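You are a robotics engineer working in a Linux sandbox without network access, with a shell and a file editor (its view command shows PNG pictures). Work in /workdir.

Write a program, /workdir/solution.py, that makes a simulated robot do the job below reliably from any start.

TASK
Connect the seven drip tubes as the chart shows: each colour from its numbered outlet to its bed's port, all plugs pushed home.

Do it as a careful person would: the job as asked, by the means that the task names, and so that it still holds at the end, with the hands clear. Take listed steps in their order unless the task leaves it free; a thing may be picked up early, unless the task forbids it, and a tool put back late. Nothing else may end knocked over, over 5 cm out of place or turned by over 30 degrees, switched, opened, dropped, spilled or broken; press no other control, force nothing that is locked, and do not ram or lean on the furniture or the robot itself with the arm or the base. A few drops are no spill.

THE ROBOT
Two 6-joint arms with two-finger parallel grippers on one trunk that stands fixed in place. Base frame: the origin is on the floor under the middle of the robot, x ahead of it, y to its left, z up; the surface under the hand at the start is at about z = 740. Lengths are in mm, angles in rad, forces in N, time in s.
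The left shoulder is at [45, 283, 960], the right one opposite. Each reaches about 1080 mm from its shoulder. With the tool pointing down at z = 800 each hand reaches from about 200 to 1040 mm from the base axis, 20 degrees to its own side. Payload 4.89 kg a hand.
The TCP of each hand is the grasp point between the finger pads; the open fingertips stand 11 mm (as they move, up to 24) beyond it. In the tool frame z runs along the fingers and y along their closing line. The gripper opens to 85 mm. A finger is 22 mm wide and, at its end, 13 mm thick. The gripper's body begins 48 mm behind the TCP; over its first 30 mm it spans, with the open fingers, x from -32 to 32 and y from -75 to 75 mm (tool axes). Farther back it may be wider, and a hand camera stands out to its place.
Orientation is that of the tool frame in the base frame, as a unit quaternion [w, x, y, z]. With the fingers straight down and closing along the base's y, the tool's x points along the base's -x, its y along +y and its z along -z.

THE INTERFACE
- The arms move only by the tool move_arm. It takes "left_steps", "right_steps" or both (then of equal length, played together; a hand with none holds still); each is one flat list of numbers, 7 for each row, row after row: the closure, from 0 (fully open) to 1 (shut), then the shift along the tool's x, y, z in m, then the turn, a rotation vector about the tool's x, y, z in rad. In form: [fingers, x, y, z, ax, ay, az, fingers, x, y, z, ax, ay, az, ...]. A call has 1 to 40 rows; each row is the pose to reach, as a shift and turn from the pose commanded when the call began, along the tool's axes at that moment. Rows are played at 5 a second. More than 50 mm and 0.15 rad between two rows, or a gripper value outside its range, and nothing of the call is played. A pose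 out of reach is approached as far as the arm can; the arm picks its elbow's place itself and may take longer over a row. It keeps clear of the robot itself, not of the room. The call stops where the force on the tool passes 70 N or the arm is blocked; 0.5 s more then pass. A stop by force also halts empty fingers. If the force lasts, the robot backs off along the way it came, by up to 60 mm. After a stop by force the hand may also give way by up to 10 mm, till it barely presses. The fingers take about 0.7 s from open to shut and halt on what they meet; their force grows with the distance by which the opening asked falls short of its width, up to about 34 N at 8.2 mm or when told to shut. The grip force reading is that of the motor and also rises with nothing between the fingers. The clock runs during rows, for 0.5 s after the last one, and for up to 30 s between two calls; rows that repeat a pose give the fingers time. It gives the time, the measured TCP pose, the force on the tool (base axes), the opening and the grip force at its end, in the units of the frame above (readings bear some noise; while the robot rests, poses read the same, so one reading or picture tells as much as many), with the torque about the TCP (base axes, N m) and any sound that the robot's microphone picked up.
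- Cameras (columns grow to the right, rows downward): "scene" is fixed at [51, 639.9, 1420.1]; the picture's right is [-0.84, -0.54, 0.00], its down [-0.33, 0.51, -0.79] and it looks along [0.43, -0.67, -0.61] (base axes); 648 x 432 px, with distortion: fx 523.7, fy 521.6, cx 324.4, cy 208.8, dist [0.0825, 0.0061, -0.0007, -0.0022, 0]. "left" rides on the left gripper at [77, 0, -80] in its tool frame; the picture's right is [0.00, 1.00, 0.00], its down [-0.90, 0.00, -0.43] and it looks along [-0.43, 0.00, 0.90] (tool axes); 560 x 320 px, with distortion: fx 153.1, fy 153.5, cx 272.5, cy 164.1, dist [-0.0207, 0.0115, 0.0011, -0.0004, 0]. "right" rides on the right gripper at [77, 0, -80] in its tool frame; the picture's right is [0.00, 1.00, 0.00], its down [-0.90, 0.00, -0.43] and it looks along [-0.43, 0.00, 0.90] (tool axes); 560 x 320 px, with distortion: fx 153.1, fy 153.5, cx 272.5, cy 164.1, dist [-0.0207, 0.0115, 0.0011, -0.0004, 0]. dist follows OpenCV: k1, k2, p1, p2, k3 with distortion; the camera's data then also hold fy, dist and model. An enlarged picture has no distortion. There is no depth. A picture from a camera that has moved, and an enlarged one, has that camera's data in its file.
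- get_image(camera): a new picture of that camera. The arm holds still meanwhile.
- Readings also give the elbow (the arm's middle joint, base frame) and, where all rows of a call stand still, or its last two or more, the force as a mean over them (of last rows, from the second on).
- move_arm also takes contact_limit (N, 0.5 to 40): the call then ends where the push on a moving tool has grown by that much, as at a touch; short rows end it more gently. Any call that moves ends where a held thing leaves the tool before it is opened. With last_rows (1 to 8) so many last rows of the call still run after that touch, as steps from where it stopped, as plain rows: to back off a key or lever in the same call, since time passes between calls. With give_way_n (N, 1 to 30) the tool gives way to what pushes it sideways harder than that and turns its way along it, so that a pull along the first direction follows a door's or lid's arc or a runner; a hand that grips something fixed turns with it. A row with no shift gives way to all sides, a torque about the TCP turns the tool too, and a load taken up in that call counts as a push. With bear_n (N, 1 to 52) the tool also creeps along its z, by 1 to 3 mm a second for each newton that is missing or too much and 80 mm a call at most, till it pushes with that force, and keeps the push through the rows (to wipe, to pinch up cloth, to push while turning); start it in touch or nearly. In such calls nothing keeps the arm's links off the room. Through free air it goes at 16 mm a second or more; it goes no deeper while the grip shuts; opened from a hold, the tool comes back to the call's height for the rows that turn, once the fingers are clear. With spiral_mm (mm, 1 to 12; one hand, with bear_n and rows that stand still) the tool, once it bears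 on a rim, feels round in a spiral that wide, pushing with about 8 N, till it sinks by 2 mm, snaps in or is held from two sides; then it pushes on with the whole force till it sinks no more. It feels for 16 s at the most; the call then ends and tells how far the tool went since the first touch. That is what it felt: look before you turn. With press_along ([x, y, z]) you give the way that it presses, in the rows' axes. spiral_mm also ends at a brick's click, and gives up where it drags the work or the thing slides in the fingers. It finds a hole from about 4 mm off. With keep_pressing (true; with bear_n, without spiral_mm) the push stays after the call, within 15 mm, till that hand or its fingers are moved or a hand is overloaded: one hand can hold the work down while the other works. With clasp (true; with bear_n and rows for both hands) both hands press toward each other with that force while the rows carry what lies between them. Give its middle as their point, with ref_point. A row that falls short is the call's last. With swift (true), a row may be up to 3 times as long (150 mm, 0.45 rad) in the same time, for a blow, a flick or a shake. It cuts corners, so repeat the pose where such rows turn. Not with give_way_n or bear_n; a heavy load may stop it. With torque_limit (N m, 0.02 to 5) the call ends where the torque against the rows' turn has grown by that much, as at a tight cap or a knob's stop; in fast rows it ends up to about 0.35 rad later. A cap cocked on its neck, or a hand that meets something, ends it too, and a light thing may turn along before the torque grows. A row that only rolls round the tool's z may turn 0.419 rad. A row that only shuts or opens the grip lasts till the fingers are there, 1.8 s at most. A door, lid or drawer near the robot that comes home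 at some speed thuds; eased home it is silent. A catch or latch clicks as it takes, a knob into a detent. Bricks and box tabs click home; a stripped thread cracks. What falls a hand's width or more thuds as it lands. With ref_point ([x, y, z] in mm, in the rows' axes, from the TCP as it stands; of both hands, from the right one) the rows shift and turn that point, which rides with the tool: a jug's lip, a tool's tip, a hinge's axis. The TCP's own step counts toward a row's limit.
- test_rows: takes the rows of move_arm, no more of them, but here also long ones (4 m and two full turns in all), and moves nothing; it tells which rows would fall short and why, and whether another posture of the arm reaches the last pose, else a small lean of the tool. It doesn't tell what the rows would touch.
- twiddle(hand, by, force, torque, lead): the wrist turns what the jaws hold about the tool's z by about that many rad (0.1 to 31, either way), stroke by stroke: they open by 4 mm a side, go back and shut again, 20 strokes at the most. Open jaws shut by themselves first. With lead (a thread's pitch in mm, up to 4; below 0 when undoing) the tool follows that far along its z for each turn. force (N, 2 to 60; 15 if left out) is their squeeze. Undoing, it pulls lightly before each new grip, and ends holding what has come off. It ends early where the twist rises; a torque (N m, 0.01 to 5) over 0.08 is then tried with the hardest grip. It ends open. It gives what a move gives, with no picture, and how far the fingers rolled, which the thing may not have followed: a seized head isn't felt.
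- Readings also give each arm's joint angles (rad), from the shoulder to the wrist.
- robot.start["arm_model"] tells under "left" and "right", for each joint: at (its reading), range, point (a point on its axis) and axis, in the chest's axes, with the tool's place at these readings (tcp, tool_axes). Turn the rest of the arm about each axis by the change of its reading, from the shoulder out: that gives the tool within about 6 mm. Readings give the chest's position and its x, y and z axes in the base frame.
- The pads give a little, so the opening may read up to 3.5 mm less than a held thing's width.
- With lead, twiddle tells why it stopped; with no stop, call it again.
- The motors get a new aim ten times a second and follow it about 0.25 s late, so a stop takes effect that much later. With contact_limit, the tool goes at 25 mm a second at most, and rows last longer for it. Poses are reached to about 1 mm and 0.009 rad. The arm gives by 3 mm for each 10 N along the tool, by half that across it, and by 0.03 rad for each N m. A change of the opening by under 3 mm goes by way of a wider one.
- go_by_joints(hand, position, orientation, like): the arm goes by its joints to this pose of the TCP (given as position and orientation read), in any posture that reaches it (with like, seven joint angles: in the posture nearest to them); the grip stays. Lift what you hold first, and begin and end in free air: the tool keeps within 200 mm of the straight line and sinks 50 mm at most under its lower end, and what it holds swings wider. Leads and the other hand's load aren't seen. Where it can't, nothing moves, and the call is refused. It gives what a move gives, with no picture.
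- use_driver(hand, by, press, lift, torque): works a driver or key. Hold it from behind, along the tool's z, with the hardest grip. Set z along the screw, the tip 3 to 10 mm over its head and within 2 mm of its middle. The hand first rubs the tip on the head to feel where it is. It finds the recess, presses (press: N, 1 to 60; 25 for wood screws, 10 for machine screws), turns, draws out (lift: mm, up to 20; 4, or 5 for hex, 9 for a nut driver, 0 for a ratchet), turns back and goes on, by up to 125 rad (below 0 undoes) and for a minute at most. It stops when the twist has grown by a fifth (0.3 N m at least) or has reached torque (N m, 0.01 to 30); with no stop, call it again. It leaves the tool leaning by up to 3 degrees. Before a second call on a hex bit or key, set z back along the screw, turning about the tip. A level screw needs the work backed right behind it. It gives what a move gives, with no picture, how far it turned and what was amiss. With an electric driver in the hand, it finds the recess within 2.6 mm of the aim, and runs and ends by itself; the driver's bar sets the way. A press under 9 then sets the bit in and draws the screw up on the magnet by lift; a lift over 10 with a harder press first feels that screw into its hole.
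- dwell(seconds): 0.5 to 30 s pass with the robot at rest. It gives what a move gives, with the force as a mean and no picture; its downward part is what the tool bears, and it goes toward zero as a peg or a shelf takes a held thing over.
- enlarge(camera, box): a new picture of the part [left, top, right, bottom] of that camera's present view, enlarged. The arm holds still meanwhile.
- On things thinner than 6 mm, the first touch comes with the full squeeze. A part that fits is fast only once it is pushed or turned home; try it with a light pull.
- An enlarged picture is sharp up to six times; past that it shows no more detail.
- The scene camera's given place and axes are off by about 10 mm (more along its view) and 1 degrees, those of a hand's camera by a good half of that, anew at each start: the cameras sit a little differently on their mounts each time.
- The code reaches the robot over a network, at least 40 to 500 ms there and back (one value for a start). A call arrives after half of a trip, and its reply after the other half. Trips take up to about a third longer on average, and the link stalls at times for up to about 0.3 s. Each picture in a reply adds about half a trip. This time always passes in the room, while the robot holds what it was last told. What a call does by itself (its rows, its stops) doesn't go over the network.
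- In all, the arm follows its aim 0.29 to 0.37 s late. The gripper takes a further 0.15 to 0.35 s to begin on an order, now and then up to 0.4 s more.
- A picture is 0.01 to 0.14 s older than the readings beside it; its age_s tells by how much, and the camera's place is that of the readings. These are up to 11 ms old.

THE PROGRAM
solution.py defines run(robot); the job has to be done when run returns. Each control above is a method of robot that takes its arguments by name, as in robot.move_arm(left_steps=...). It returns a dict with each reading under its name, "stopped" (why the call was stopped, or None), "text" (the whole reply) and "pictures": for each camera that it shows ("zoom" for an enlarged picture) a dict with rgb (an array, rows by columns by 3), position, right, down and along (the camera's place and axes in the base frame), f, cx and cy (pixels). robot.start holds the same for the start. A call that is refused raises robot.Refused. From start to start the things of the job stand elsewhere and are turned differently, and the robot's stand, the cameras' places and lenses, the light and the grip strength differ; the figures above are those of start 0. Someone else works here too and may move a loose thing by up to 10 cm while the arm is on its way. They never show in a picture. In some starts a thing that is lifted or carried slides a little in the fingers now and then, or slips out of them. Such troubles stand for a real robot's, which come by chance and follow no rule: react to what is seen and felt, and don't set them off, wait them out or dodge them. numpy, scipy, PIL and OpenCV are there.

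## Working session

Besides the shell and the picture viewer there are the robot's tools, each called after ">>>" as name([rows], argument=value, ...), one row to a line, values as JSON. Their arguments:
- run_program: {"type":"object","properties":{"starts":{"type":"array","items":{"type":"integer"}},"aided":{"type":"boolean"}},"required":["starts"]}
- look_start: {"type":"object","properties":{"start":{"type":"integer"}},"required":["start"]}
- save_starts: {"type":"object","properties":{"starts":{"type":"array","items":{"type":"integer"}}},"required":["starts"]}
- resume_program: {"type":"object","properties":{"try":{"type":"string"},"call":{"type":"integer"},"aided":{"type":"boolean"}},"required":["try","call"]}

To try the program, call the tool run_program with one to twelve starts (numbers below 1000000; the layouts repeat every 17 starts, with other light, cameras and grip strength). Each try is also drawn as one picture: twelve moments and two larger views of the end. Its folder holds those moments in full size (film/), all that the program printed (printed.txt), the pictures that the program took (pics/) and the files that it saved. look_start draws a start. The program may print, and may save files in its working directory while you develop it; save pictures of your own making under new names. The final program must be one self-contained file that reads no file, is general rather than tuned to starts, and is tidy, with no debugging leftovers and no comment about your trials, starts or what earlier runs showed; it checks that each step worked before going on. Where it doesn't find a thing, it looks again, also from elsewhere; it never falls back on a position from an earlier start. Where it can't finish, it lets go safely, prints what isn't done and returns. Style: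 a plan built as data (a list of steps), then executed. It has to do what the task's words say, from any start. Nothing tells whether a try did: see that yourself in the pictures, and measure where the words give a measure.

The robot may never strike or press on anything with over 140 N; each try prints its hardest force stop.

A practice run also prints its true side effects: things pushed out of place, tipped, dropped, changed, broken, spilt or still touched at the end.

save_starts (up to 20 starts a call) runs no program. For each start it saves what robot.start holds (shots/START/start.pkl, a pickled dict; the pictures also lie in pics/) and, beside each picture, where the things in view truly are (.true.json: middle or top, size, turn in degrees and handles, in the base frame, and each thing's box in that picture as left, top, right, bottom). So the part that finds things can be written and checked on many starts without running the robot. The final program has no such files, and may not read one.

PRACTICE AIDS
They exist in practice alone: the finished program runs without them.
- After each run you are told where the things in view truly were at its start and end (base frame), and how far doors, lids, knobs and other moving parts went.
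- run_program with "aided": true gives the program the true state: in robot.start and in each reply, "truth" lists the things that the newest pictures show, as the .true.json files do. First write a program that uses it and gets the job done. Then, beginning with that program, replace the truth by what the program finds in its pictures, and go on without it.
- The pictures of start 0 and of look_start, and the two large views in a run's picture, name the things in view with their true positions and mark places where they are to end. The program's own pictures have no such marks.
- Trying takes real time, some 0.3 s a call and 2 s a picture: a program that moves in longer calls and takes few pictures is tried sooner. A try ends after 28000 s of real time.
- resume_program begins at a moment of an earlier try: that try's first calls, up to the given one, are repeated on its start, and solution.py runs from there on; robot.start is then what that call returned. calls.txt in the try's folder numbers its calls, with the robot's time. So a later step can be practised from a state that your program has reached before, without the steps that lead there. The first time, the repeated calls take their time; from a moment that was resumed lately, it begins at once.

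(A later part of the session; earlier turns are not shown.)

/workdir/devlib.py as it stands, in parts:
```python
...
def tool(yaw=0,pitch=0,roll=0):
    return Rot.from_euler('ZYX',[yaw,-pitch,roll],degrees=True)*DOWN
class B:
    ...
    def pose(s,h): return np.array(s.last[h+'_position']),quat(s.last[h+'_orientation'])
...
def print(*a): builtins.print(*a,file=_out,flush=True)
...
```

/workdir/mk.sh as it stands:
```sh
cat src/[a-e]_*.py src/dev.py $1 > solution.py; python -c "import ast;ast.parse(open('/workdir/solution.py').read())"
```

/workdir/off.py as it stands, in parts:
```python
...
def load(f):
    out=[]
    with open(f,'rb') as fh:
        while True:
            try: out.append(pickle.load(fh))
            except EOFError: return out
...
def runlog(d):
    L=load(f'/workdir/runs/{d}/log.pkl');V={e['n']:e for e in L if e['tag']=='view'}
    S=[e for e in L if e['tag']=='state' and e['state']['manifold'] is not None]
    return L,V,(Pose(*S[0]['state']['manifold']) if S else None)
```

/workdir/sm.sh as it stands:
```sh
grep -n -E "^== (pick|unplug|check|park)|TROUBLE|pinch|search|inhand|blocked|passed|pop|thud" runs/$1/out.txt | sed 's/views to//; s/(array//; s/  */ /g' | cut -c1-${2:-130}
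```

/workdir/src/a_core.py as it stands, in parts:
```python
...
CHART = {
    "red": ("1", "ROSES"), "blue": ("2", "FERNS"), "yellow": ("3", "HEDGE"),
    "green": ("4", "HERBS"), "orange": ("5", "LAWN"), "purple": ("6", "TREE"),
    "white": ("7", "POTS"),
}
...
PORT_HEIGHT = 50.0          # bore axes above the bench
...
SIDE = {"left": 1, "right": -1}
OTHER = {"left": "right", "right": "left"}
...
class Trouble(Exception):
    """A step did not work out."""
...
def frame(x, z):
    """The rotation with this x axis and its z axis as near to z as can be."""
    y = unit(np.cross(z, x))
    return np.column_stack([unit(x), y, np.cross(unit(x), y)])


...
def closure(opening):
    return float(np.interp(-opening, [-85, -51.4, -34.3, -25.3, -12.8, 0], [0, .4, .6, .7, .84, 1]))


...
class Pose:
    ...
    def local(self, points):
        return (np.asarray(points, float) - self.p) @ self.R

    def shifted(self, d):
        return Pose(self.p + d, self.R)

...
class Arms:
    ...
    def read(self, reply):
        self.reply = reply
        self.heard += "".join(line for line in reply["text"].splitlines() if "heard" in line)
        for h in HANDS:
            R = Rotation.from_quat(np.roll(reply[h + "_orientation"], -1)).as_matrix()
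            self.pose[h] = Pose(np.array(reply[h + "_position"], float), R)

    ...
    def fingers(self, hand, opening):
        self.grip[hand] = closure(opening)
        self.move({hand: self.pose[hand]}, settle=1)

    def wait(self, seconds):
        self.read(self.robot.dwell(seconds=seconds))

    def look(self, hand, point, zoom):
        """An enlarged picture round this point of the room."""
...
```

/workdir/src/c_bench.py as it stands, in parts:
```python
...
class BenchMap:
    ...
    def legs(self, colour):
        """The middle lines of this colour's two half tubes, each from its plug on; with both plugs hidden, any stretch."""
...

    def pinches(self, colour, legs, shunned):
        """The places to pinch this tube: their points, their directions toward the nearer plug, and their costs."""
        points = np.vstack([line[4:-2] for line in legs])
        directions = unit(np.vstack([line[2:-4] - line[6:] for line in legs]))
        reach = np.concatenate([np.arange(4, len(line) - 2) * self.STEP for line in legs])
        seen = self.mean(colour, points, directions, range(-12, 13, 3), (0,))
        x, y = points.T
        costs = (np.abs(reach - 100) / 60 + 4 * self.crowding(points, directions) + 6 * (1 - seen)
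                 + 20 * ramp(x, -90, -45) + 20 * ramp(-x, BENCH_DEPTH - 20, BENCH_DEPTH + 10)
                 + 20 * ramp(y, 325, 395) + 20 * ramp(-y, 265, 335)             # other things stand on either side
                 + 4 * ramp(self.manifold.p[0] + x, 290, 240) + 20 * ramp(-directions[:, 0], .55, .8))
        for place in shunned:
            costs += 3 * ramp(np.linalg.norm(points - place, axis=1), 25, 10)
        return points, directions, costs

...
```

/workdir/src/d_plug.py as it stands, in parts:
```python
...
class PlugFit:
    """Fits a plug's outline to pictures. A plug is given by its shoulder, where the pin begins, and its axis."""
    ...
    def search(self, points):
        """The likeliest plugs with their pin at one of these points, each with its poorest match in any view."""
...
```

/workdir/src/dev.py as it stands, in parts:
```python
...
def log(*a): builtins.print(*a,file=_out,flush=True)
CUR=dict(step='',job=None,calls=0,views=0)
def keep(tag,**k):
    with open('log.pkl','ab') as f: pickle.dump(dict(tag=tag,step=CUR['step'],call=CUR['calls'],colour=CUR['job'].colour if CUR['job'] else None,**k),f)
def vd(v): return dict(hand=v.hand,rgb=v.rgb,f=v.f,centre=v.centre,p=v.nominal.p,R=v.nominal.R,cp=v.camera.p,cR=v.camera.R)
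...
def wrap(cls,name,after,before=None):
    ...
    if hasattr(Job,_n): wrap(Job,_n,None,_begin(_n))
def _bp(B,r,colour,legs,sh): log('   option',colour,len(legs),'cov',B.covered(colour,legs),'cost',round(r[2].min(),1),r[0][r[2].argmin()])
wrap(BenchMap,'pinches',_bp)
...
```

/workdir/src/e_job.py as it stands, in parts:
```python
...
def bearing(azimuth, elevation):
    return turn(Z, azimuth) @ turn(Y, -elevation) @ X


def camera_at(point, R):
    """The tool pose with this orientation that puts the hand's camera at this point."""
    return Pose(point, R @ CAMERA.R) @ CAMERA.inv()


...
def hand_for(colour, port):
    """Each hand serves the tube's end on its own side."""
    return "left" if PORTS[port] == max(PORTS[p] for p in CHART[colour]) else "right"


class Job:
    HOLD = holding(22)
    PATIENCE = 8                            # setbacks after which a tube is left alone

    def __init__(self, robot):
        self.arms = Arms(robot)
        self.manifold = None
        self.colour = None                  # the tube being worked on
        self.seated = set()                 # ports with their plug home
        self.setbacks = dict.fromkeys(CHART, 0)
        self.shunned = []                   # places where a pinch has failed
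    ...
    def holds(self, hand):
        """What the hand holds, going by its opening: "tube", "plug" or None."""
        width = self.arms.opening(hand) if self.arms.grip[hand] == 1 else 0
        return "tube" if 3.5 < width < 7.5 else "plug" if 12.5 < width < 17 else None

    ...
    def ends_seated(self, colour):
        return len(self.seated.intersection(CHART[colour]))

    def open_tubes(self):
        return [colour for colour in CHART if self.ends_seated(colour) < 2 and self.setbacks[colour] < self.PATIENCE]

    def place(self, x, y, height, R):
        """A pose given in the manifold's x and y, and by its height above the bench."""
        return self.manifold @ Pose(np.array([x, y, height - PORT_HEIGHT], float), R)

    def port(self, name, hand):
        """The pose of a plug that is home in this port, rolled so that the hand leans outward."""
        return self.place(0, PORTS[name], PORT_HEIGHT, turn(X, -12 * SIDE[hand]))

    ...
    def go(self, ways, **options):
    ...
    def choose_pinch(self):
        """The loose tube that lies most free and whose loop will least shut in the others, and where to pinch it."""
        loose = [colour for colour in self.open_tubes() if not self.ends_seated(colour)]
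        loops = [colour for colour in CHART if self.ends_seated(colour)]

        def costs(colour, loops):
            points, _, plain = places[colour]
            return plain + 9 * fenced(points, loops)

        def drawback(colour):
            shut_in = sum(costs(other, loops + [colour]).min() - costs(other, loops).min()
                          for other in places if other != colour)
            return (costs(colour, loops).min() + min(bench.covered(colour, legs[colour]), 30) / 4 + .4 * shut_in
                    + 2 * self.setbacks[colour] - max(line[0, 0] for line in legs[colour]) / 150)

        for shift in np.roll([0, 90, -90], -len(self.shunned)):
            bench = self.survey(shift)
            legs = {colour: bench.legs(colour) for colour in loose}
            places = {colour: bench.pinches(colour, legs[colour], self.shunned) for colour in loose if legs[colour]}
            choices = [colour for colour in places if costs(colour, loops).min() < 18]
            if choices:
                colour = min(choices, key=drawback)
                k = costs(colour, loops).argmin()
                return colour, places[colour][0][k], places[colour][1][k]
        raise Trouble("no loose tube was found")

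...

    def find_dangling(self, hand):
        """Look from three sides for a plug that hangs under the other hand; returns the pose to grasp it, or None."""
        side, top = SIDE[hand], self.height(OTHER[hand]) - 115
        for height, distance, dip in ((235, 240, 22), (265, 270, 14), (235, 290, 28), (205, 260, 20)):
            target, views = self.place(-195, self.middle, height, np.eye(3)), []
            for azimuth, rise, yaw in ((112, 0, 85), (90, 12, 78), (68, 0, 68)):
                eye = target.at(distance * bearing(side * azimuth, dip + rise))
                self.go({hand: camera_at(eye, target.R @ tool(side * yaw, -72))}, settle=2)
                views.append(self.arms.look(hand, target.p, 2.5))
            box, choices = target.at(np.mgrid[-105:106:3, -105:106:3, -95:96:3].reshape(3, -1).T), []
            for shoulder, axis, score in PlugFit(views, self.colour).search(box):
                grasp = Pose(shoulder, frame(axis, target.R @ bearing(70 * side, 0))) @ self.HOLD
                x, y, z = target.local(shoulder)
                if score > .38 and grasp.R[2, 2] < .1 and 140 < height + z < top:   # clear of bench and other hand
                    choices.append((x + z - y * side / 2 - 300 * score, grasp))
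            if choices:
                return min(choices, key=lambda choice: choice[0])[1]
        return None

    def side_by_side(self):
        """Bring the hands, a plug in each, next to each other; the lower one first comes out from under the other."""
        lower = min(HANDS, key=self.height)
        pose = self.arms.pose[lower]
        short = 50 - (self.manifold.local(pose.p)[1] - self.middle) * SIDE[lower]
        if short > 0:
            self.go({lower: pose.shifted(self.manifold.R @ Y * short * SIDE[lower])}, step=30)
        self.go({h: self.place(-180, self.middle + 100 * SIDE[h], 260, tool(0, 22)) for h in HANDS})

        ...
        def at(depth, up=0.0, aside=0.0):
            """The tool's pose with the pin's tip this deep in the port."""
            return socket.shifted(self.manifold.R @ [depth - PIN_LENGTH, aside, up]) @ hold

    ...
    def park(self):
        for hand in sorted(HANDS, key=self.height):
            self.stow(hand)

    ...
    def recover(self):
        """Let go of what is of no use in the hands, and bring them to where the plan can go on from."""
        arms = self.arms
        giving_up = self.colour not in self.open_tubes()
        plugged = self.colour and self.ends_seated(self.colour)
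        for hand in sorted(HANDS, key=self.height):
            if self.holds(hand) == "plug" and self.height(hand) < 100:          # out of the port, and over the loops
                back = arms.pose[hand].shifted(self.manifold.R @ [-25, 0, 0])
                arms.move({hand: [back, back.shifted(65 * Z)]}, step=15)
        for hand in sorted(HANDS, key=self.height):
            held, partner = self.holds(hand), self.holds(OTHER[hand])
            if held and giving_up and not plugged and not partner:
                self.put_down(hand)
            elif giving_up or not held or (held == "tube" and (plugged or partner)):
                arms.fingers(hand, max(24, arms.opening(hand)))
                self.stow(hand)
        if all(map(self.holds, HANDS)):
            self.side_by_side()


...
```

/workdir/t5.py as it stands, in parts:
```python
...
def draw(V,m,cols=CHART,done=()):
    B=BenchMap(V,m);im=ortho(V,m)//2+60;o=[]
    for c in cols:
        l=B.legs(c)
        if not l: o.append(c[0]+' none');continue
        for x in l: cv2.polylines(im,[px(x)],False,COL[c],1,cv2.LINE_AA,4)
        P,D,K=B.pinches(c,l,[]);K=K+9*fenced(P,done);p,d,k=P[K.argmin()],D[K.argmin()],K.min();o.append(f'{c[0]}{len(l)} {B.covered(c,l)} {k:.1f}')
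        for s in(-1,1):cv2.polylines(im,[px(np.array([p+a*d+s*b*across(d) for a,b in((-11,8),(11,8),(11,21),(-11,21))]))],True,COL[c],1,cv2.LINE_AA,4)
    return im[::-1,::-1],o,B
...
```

>>> run_program(starts=[3,12,0,9])

```text
start 3: the program ran to its end; ended at 1913 s after 803 calls; force stops 0; side effects: none; picture: runs/022_start3/film.png
truly, at the start (base frame, mm): red drip tube middle [450.0, 127.0, 744.0]; red plug middle [530.0, 58.0, 747.0], turned -102.0 degrees; red plug middle [539.0, 105.0, 747.0], turned -101.0 degrees; blue drip tube middle [336.0, 32.0, 744.0]; blue plug middle [408.0, -43.0, 752.0], turned -122.0 degrees; blue plug middle [437.0, 13.0, 747.0], turned -116.0 degrees; yellow drip tube middle [388.0, 259.0, 744.0]; yellow plug middle [480.0, 216.0, 747.0], turned -101.0 degrees; yellow plug middle [490.0, 263.0, 747.0], turned -101.0 degrees; green drip tube middle [450.0, 250.0, 755.0]; green plug middle [401.0, 167.0, 752.0], turned -41.0 degrees; green plug middle [424.0, 158.0, 753.0], turned -7.0 degrees; orange drip tube middle [471.0, -193.0, 744.0]; orange plug middle [535.0, -114.0, 747.0], turned -53.0 degrees; orange plug middle [563.0, -152.0, 747.0], turned -52.0 degrees; purple drip tube middle [364.0, -245.0, 745.0]
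truly, at the end (base frame, mm): red drip tube middle [491.0, 152.0, 792.0]; red plug middle [583.0, 235.0, 790.0], turned 91.0 degrees; red plug middle [583.0, 90.0, 790.0], turned 90.0 degrees; blue drip tube middle [503.0, 163.0, 785.0]; blue plug middle [583.0, 275.0, 790.0], turned 91.0 degrees; blue plug middle [583.0, 51.0, 790.0], turned 89.0 degrees; yellow drip tube middle [495.0, 103.0, 788.0]; yellow plug middle [583.0, 195.0, 790.0], turned 91.0 degrees; yellow plug middle [583.0, 10.0, 790.0], turned 90.0 degrees; green drip tube middle [495.0, 64.0, 782.0]; green plug middle [583.0, -30.0, 790.0], turned -91.0 degrees; green plug middle [583.0, 155.0, 790.0], turned -89.0 degrees; orange drip tube middle [490.0, -142.0, 786.0]; orange plug middle [583.0, -214.0, 790.0], turned 89.0 degrees; orange plug middle [584.0, -70.0, 790.0], turned 90.0 degrees; purple drip tube middle [496.0, -204.0, 782.0]
take_plug: no white plug was seen dangling
take_plug: no white plug was seen dangling
take_plug: no white plug was seen dangling
take_plug: no white plug was seen dangling
take_plug: no white plug was seen dangling
take_plug: no white plug was seen dangling

start 12: the program ran to its end; ended at 1159 s after 516 calls; force stops 0; side effects: none; picture: runs/022_start12/film.png
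truly, at the start (base frame, mm): red drip tube middle [456.0, 342.0, 744.0]; red plug middle [552.0, 310.0, 747.0], turned -95.0 degrees; red plug middle [556.0, 356.0, 747.0], turned -96.0 degrees; blue drip tube middle [459.0, 244.0, 744.0]; blue plug middle [546.0, 191.0, 747.0], turned -108.0 degrees; blue plug middle [560.0, 237.0, 747.0], turned -108.0 degrees; yellow drip tube middle [476.0, 413.0, 748.0]; yellow plug middle [486.0, 518.0, 748.0], turned 161.0 degrees; yellow plug middle [556.0, 483.0, 748.0], turned 146.0 degrees; green drip tube middle [394.0, 136.0, 744.0]; green plug middle [473.0, 71.0, 747.0], turned -115.0 degrees; green plug middle [494.0, 115.0, 747.0], turned -116.0 degrees; orange drip tube middle [474.0, -111.0, 746.0]; orange plug middle [572.0, -117.0, 747.0], turned -100.0 degrees; orange plug middle [563.0, -167.0, 747.0], turned -103.0 degrees; purple drip tube middle [380.0, -94.0, 744.0]
truly, at the end (base frame, mm): red drip tube middle [490.0, 263.0, 784.0]; red plug middle [583.0, 335.0, 790.0], turned 91.0 degrees; red plug middle [583.0, 190.0, 790.0], turned 90.0 degrees; blue drip tube middle [502.0, 263.0, 789.0]; blue plug middle [583.0, 150.0, 790.0], turned -91.0 degrees; blue plug middle [583.0, 374.0, 790.0], turned -88.0 degrees; yellow drip tube middle [496.0, 204.0, 778.0]; yellow plug middle [583.0, 110.0, 790.0], turned -91.0 degrees; yellow plug middle [583.0, 295.0, 790.0], turned -89.0 degrees; green drip tube middle [496.0, 164.0, 779.0]; green plug middle [583.0, 70.0, 790.0], turned -91.0 degrees; green plug middle [583.0, 255.0, 790.0], turned -89.0 degrees; orange drip tube middle [491.0, -36.0, 777.0]; orange plug middle [583.0, 30.0, 790.0], turned -90.0 degrees; orange plug middle [583.0,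 -115.0, 790.0], turned -91.0 degrees; purple drip tube middle [495.0, -104.0, 784.0]
pick_up_tube: the white tube is no longer where it was seen

start 0: the program ran to its end; ended at 1139 s after 473 calls; force stops 0; side effects: none; picture: runs/022_start0/film.png
truly, at the start (base frame, mm): red drip tube middle [416.0, 104.0, 744.0]; red plug middle [517.0, 88.0, 747.0], turned -85.0 degrees; red plug middle [513.0, 136.0, 747.0], turned -85.0 degrees; blue drip tube middle [385.0, -27.0, 744.0]; blue plug middle [489.0, -44.0, 747.0], turned -85.0 degrees; blue plug middle [474.0, 27.0, 747.0], turned -74.0 degrees; yellow drip tube middle [390.0, 308.0, 744.0]; yellow plug middle [488.0, 294.0, 747.0], turned -91.0 degrees; yellow plug middle [489.0, 342.0, 747.0], turned -91.0 degrees; green drip tube middle [391.0, 175.0, 744.0]; green plug middle [493.0, 184.0, 747.0], turned -71.0 degrees; green plug middle [478.0, 229.0, 747.0], turned -72.0 degrees; orange drip tube middle [268.0, -189.0, 744.0]; orange plug middle [369.0, -176.0, 747.0], turned -96.0 degrees; orange plug middle [364.0, -223.0, 747.0], turned -96.0 degrees; purple drip tube middle [405.0, -137.0, 744.0]
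truly, at the end (base frame, mm): red drip tube middle [440.0, 162.0, 782.0]; red plug middle [533.0, 235.0, 790.0], turned 91.0 degrees; red plug middle [533.0, 90.0, 790.0], turned 90.0 degrees; blue drip tube middle [453.0, 163.0, 790.0]; blue plug middle [533.0, 50.0, 790.0], turned -91.0 degrees; blue plug middle [533.0, 275.0, 790.0], turned -88.0 degrees; yellow drip tube middle [446.0, 106.0, 787.0]; yellow plug middle [533.0, 195.0, 790.0], turned 91.0 degrees; yellow plug middle [533.0, 10.0, 790.0], turned 90.0 degrees; green drip tube middle [445.0, 64.0, 785.0]; green plug middle [533.0, -30.0, 790.0], turned -91.0 degrees; green plug middle [533.0, 155.0, 790.0], turned -89.0 degrees; orange drip tube middle [440.0, -143.0, 789.0]; orange plug middle [533.0, -215.0, 790.0], turned 89.0 degrees; orange plug middle [533.0, -70.0, 790.0], turned 90.0 degrees; purple drip tube middle [446.0, -204.0, 783.0]

start 9: the program ran to its end; ended at 1163 s after 528 calls; force stops 0; side effects: none; picture: runs/022_start9/film.png
truly, at the start (base frame, mm): red drip tube middle [560.0, 311.0, 744.0]; red plug middle [651.0, 351.0, 747.0], turned -58.0 degrees; red plug middle [626.0, 392.0, 747.0], turned -58.0 degrees; blue drip tube middle [557.0, -6.0, 750.0]; blue plug middle [659.0, -6.0, 748.0], turned -77.0 degrees; blue plug middle [648.0, 39.0, 748.0], turned -77.0 degrees; yellow drip tube middle [417.0, 379.0, 744.0]; yellow plug middle [499.0, 319.0, 747.0], turned -112.0 degrees; yellow plug middle [518.0, 363.0, 747.0], turned -113.0 degrees; green drip tube middle [508.0, 140.0, 744.0]; green plug middle [600.0, 184.0, 747.0], turned -51.0 degrees; green plug middle [569.0, 221.0, 747.0], turned -51.0 degrees; orange drip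 tube middle [389.0, -91.0, 745.0]; orange plug middle [486.0, -61.0, 750.0], turned -86.0 degrees; orange plug middle [489.0, -100.0, 747.0], turned -82.0 degrees; purple drip tube middle [496.0, -55.0, 748.0]
truly, at the end (base frame, mm): red drip tube middle [591.0, 261.0, 779.0]; red plug middle [683.0, 190.0, 790.0], turned -90.0 degrees; red plug middle [683.0, 335.0, 790.0], turned -89.0 degrees; blue drip tube middle [603.0, 263.0, 788.0]; blue plug middle [683.0, 150.0, 790.0], turned -91.0 degrees; blue plug middle [683.0, 375.0, 790.0], turned -88.0 degrees; yellow drip tube middle [596.0, 203.0, 784.0]; yellow plug middle [683.0, 295.0, 790.0], turned 91.0 degrees; yellow plug middle [683.0, 110.0, 790.0], turned 90.0 degrees; green drip tube middle [596.0, 164.0, 782.0]; green plug middle [683.0, 70.0, 790.0], turned -90.0 degrees; green plug middle [683.0, 255.0, 790.0], turned -89.0 degrees; orange drip tube middle [591.0, -44.0, 777.0]; orange plug middle [683.0, 30.0, 790.0], turned -90.0 degrees; orange plug middle [683.0, -115.0, 790.0], turned -91.0 degrees; purple drip tube middle [601.0, -107.0, 800.0]
take_plug: no purple plug was seen dangling
```

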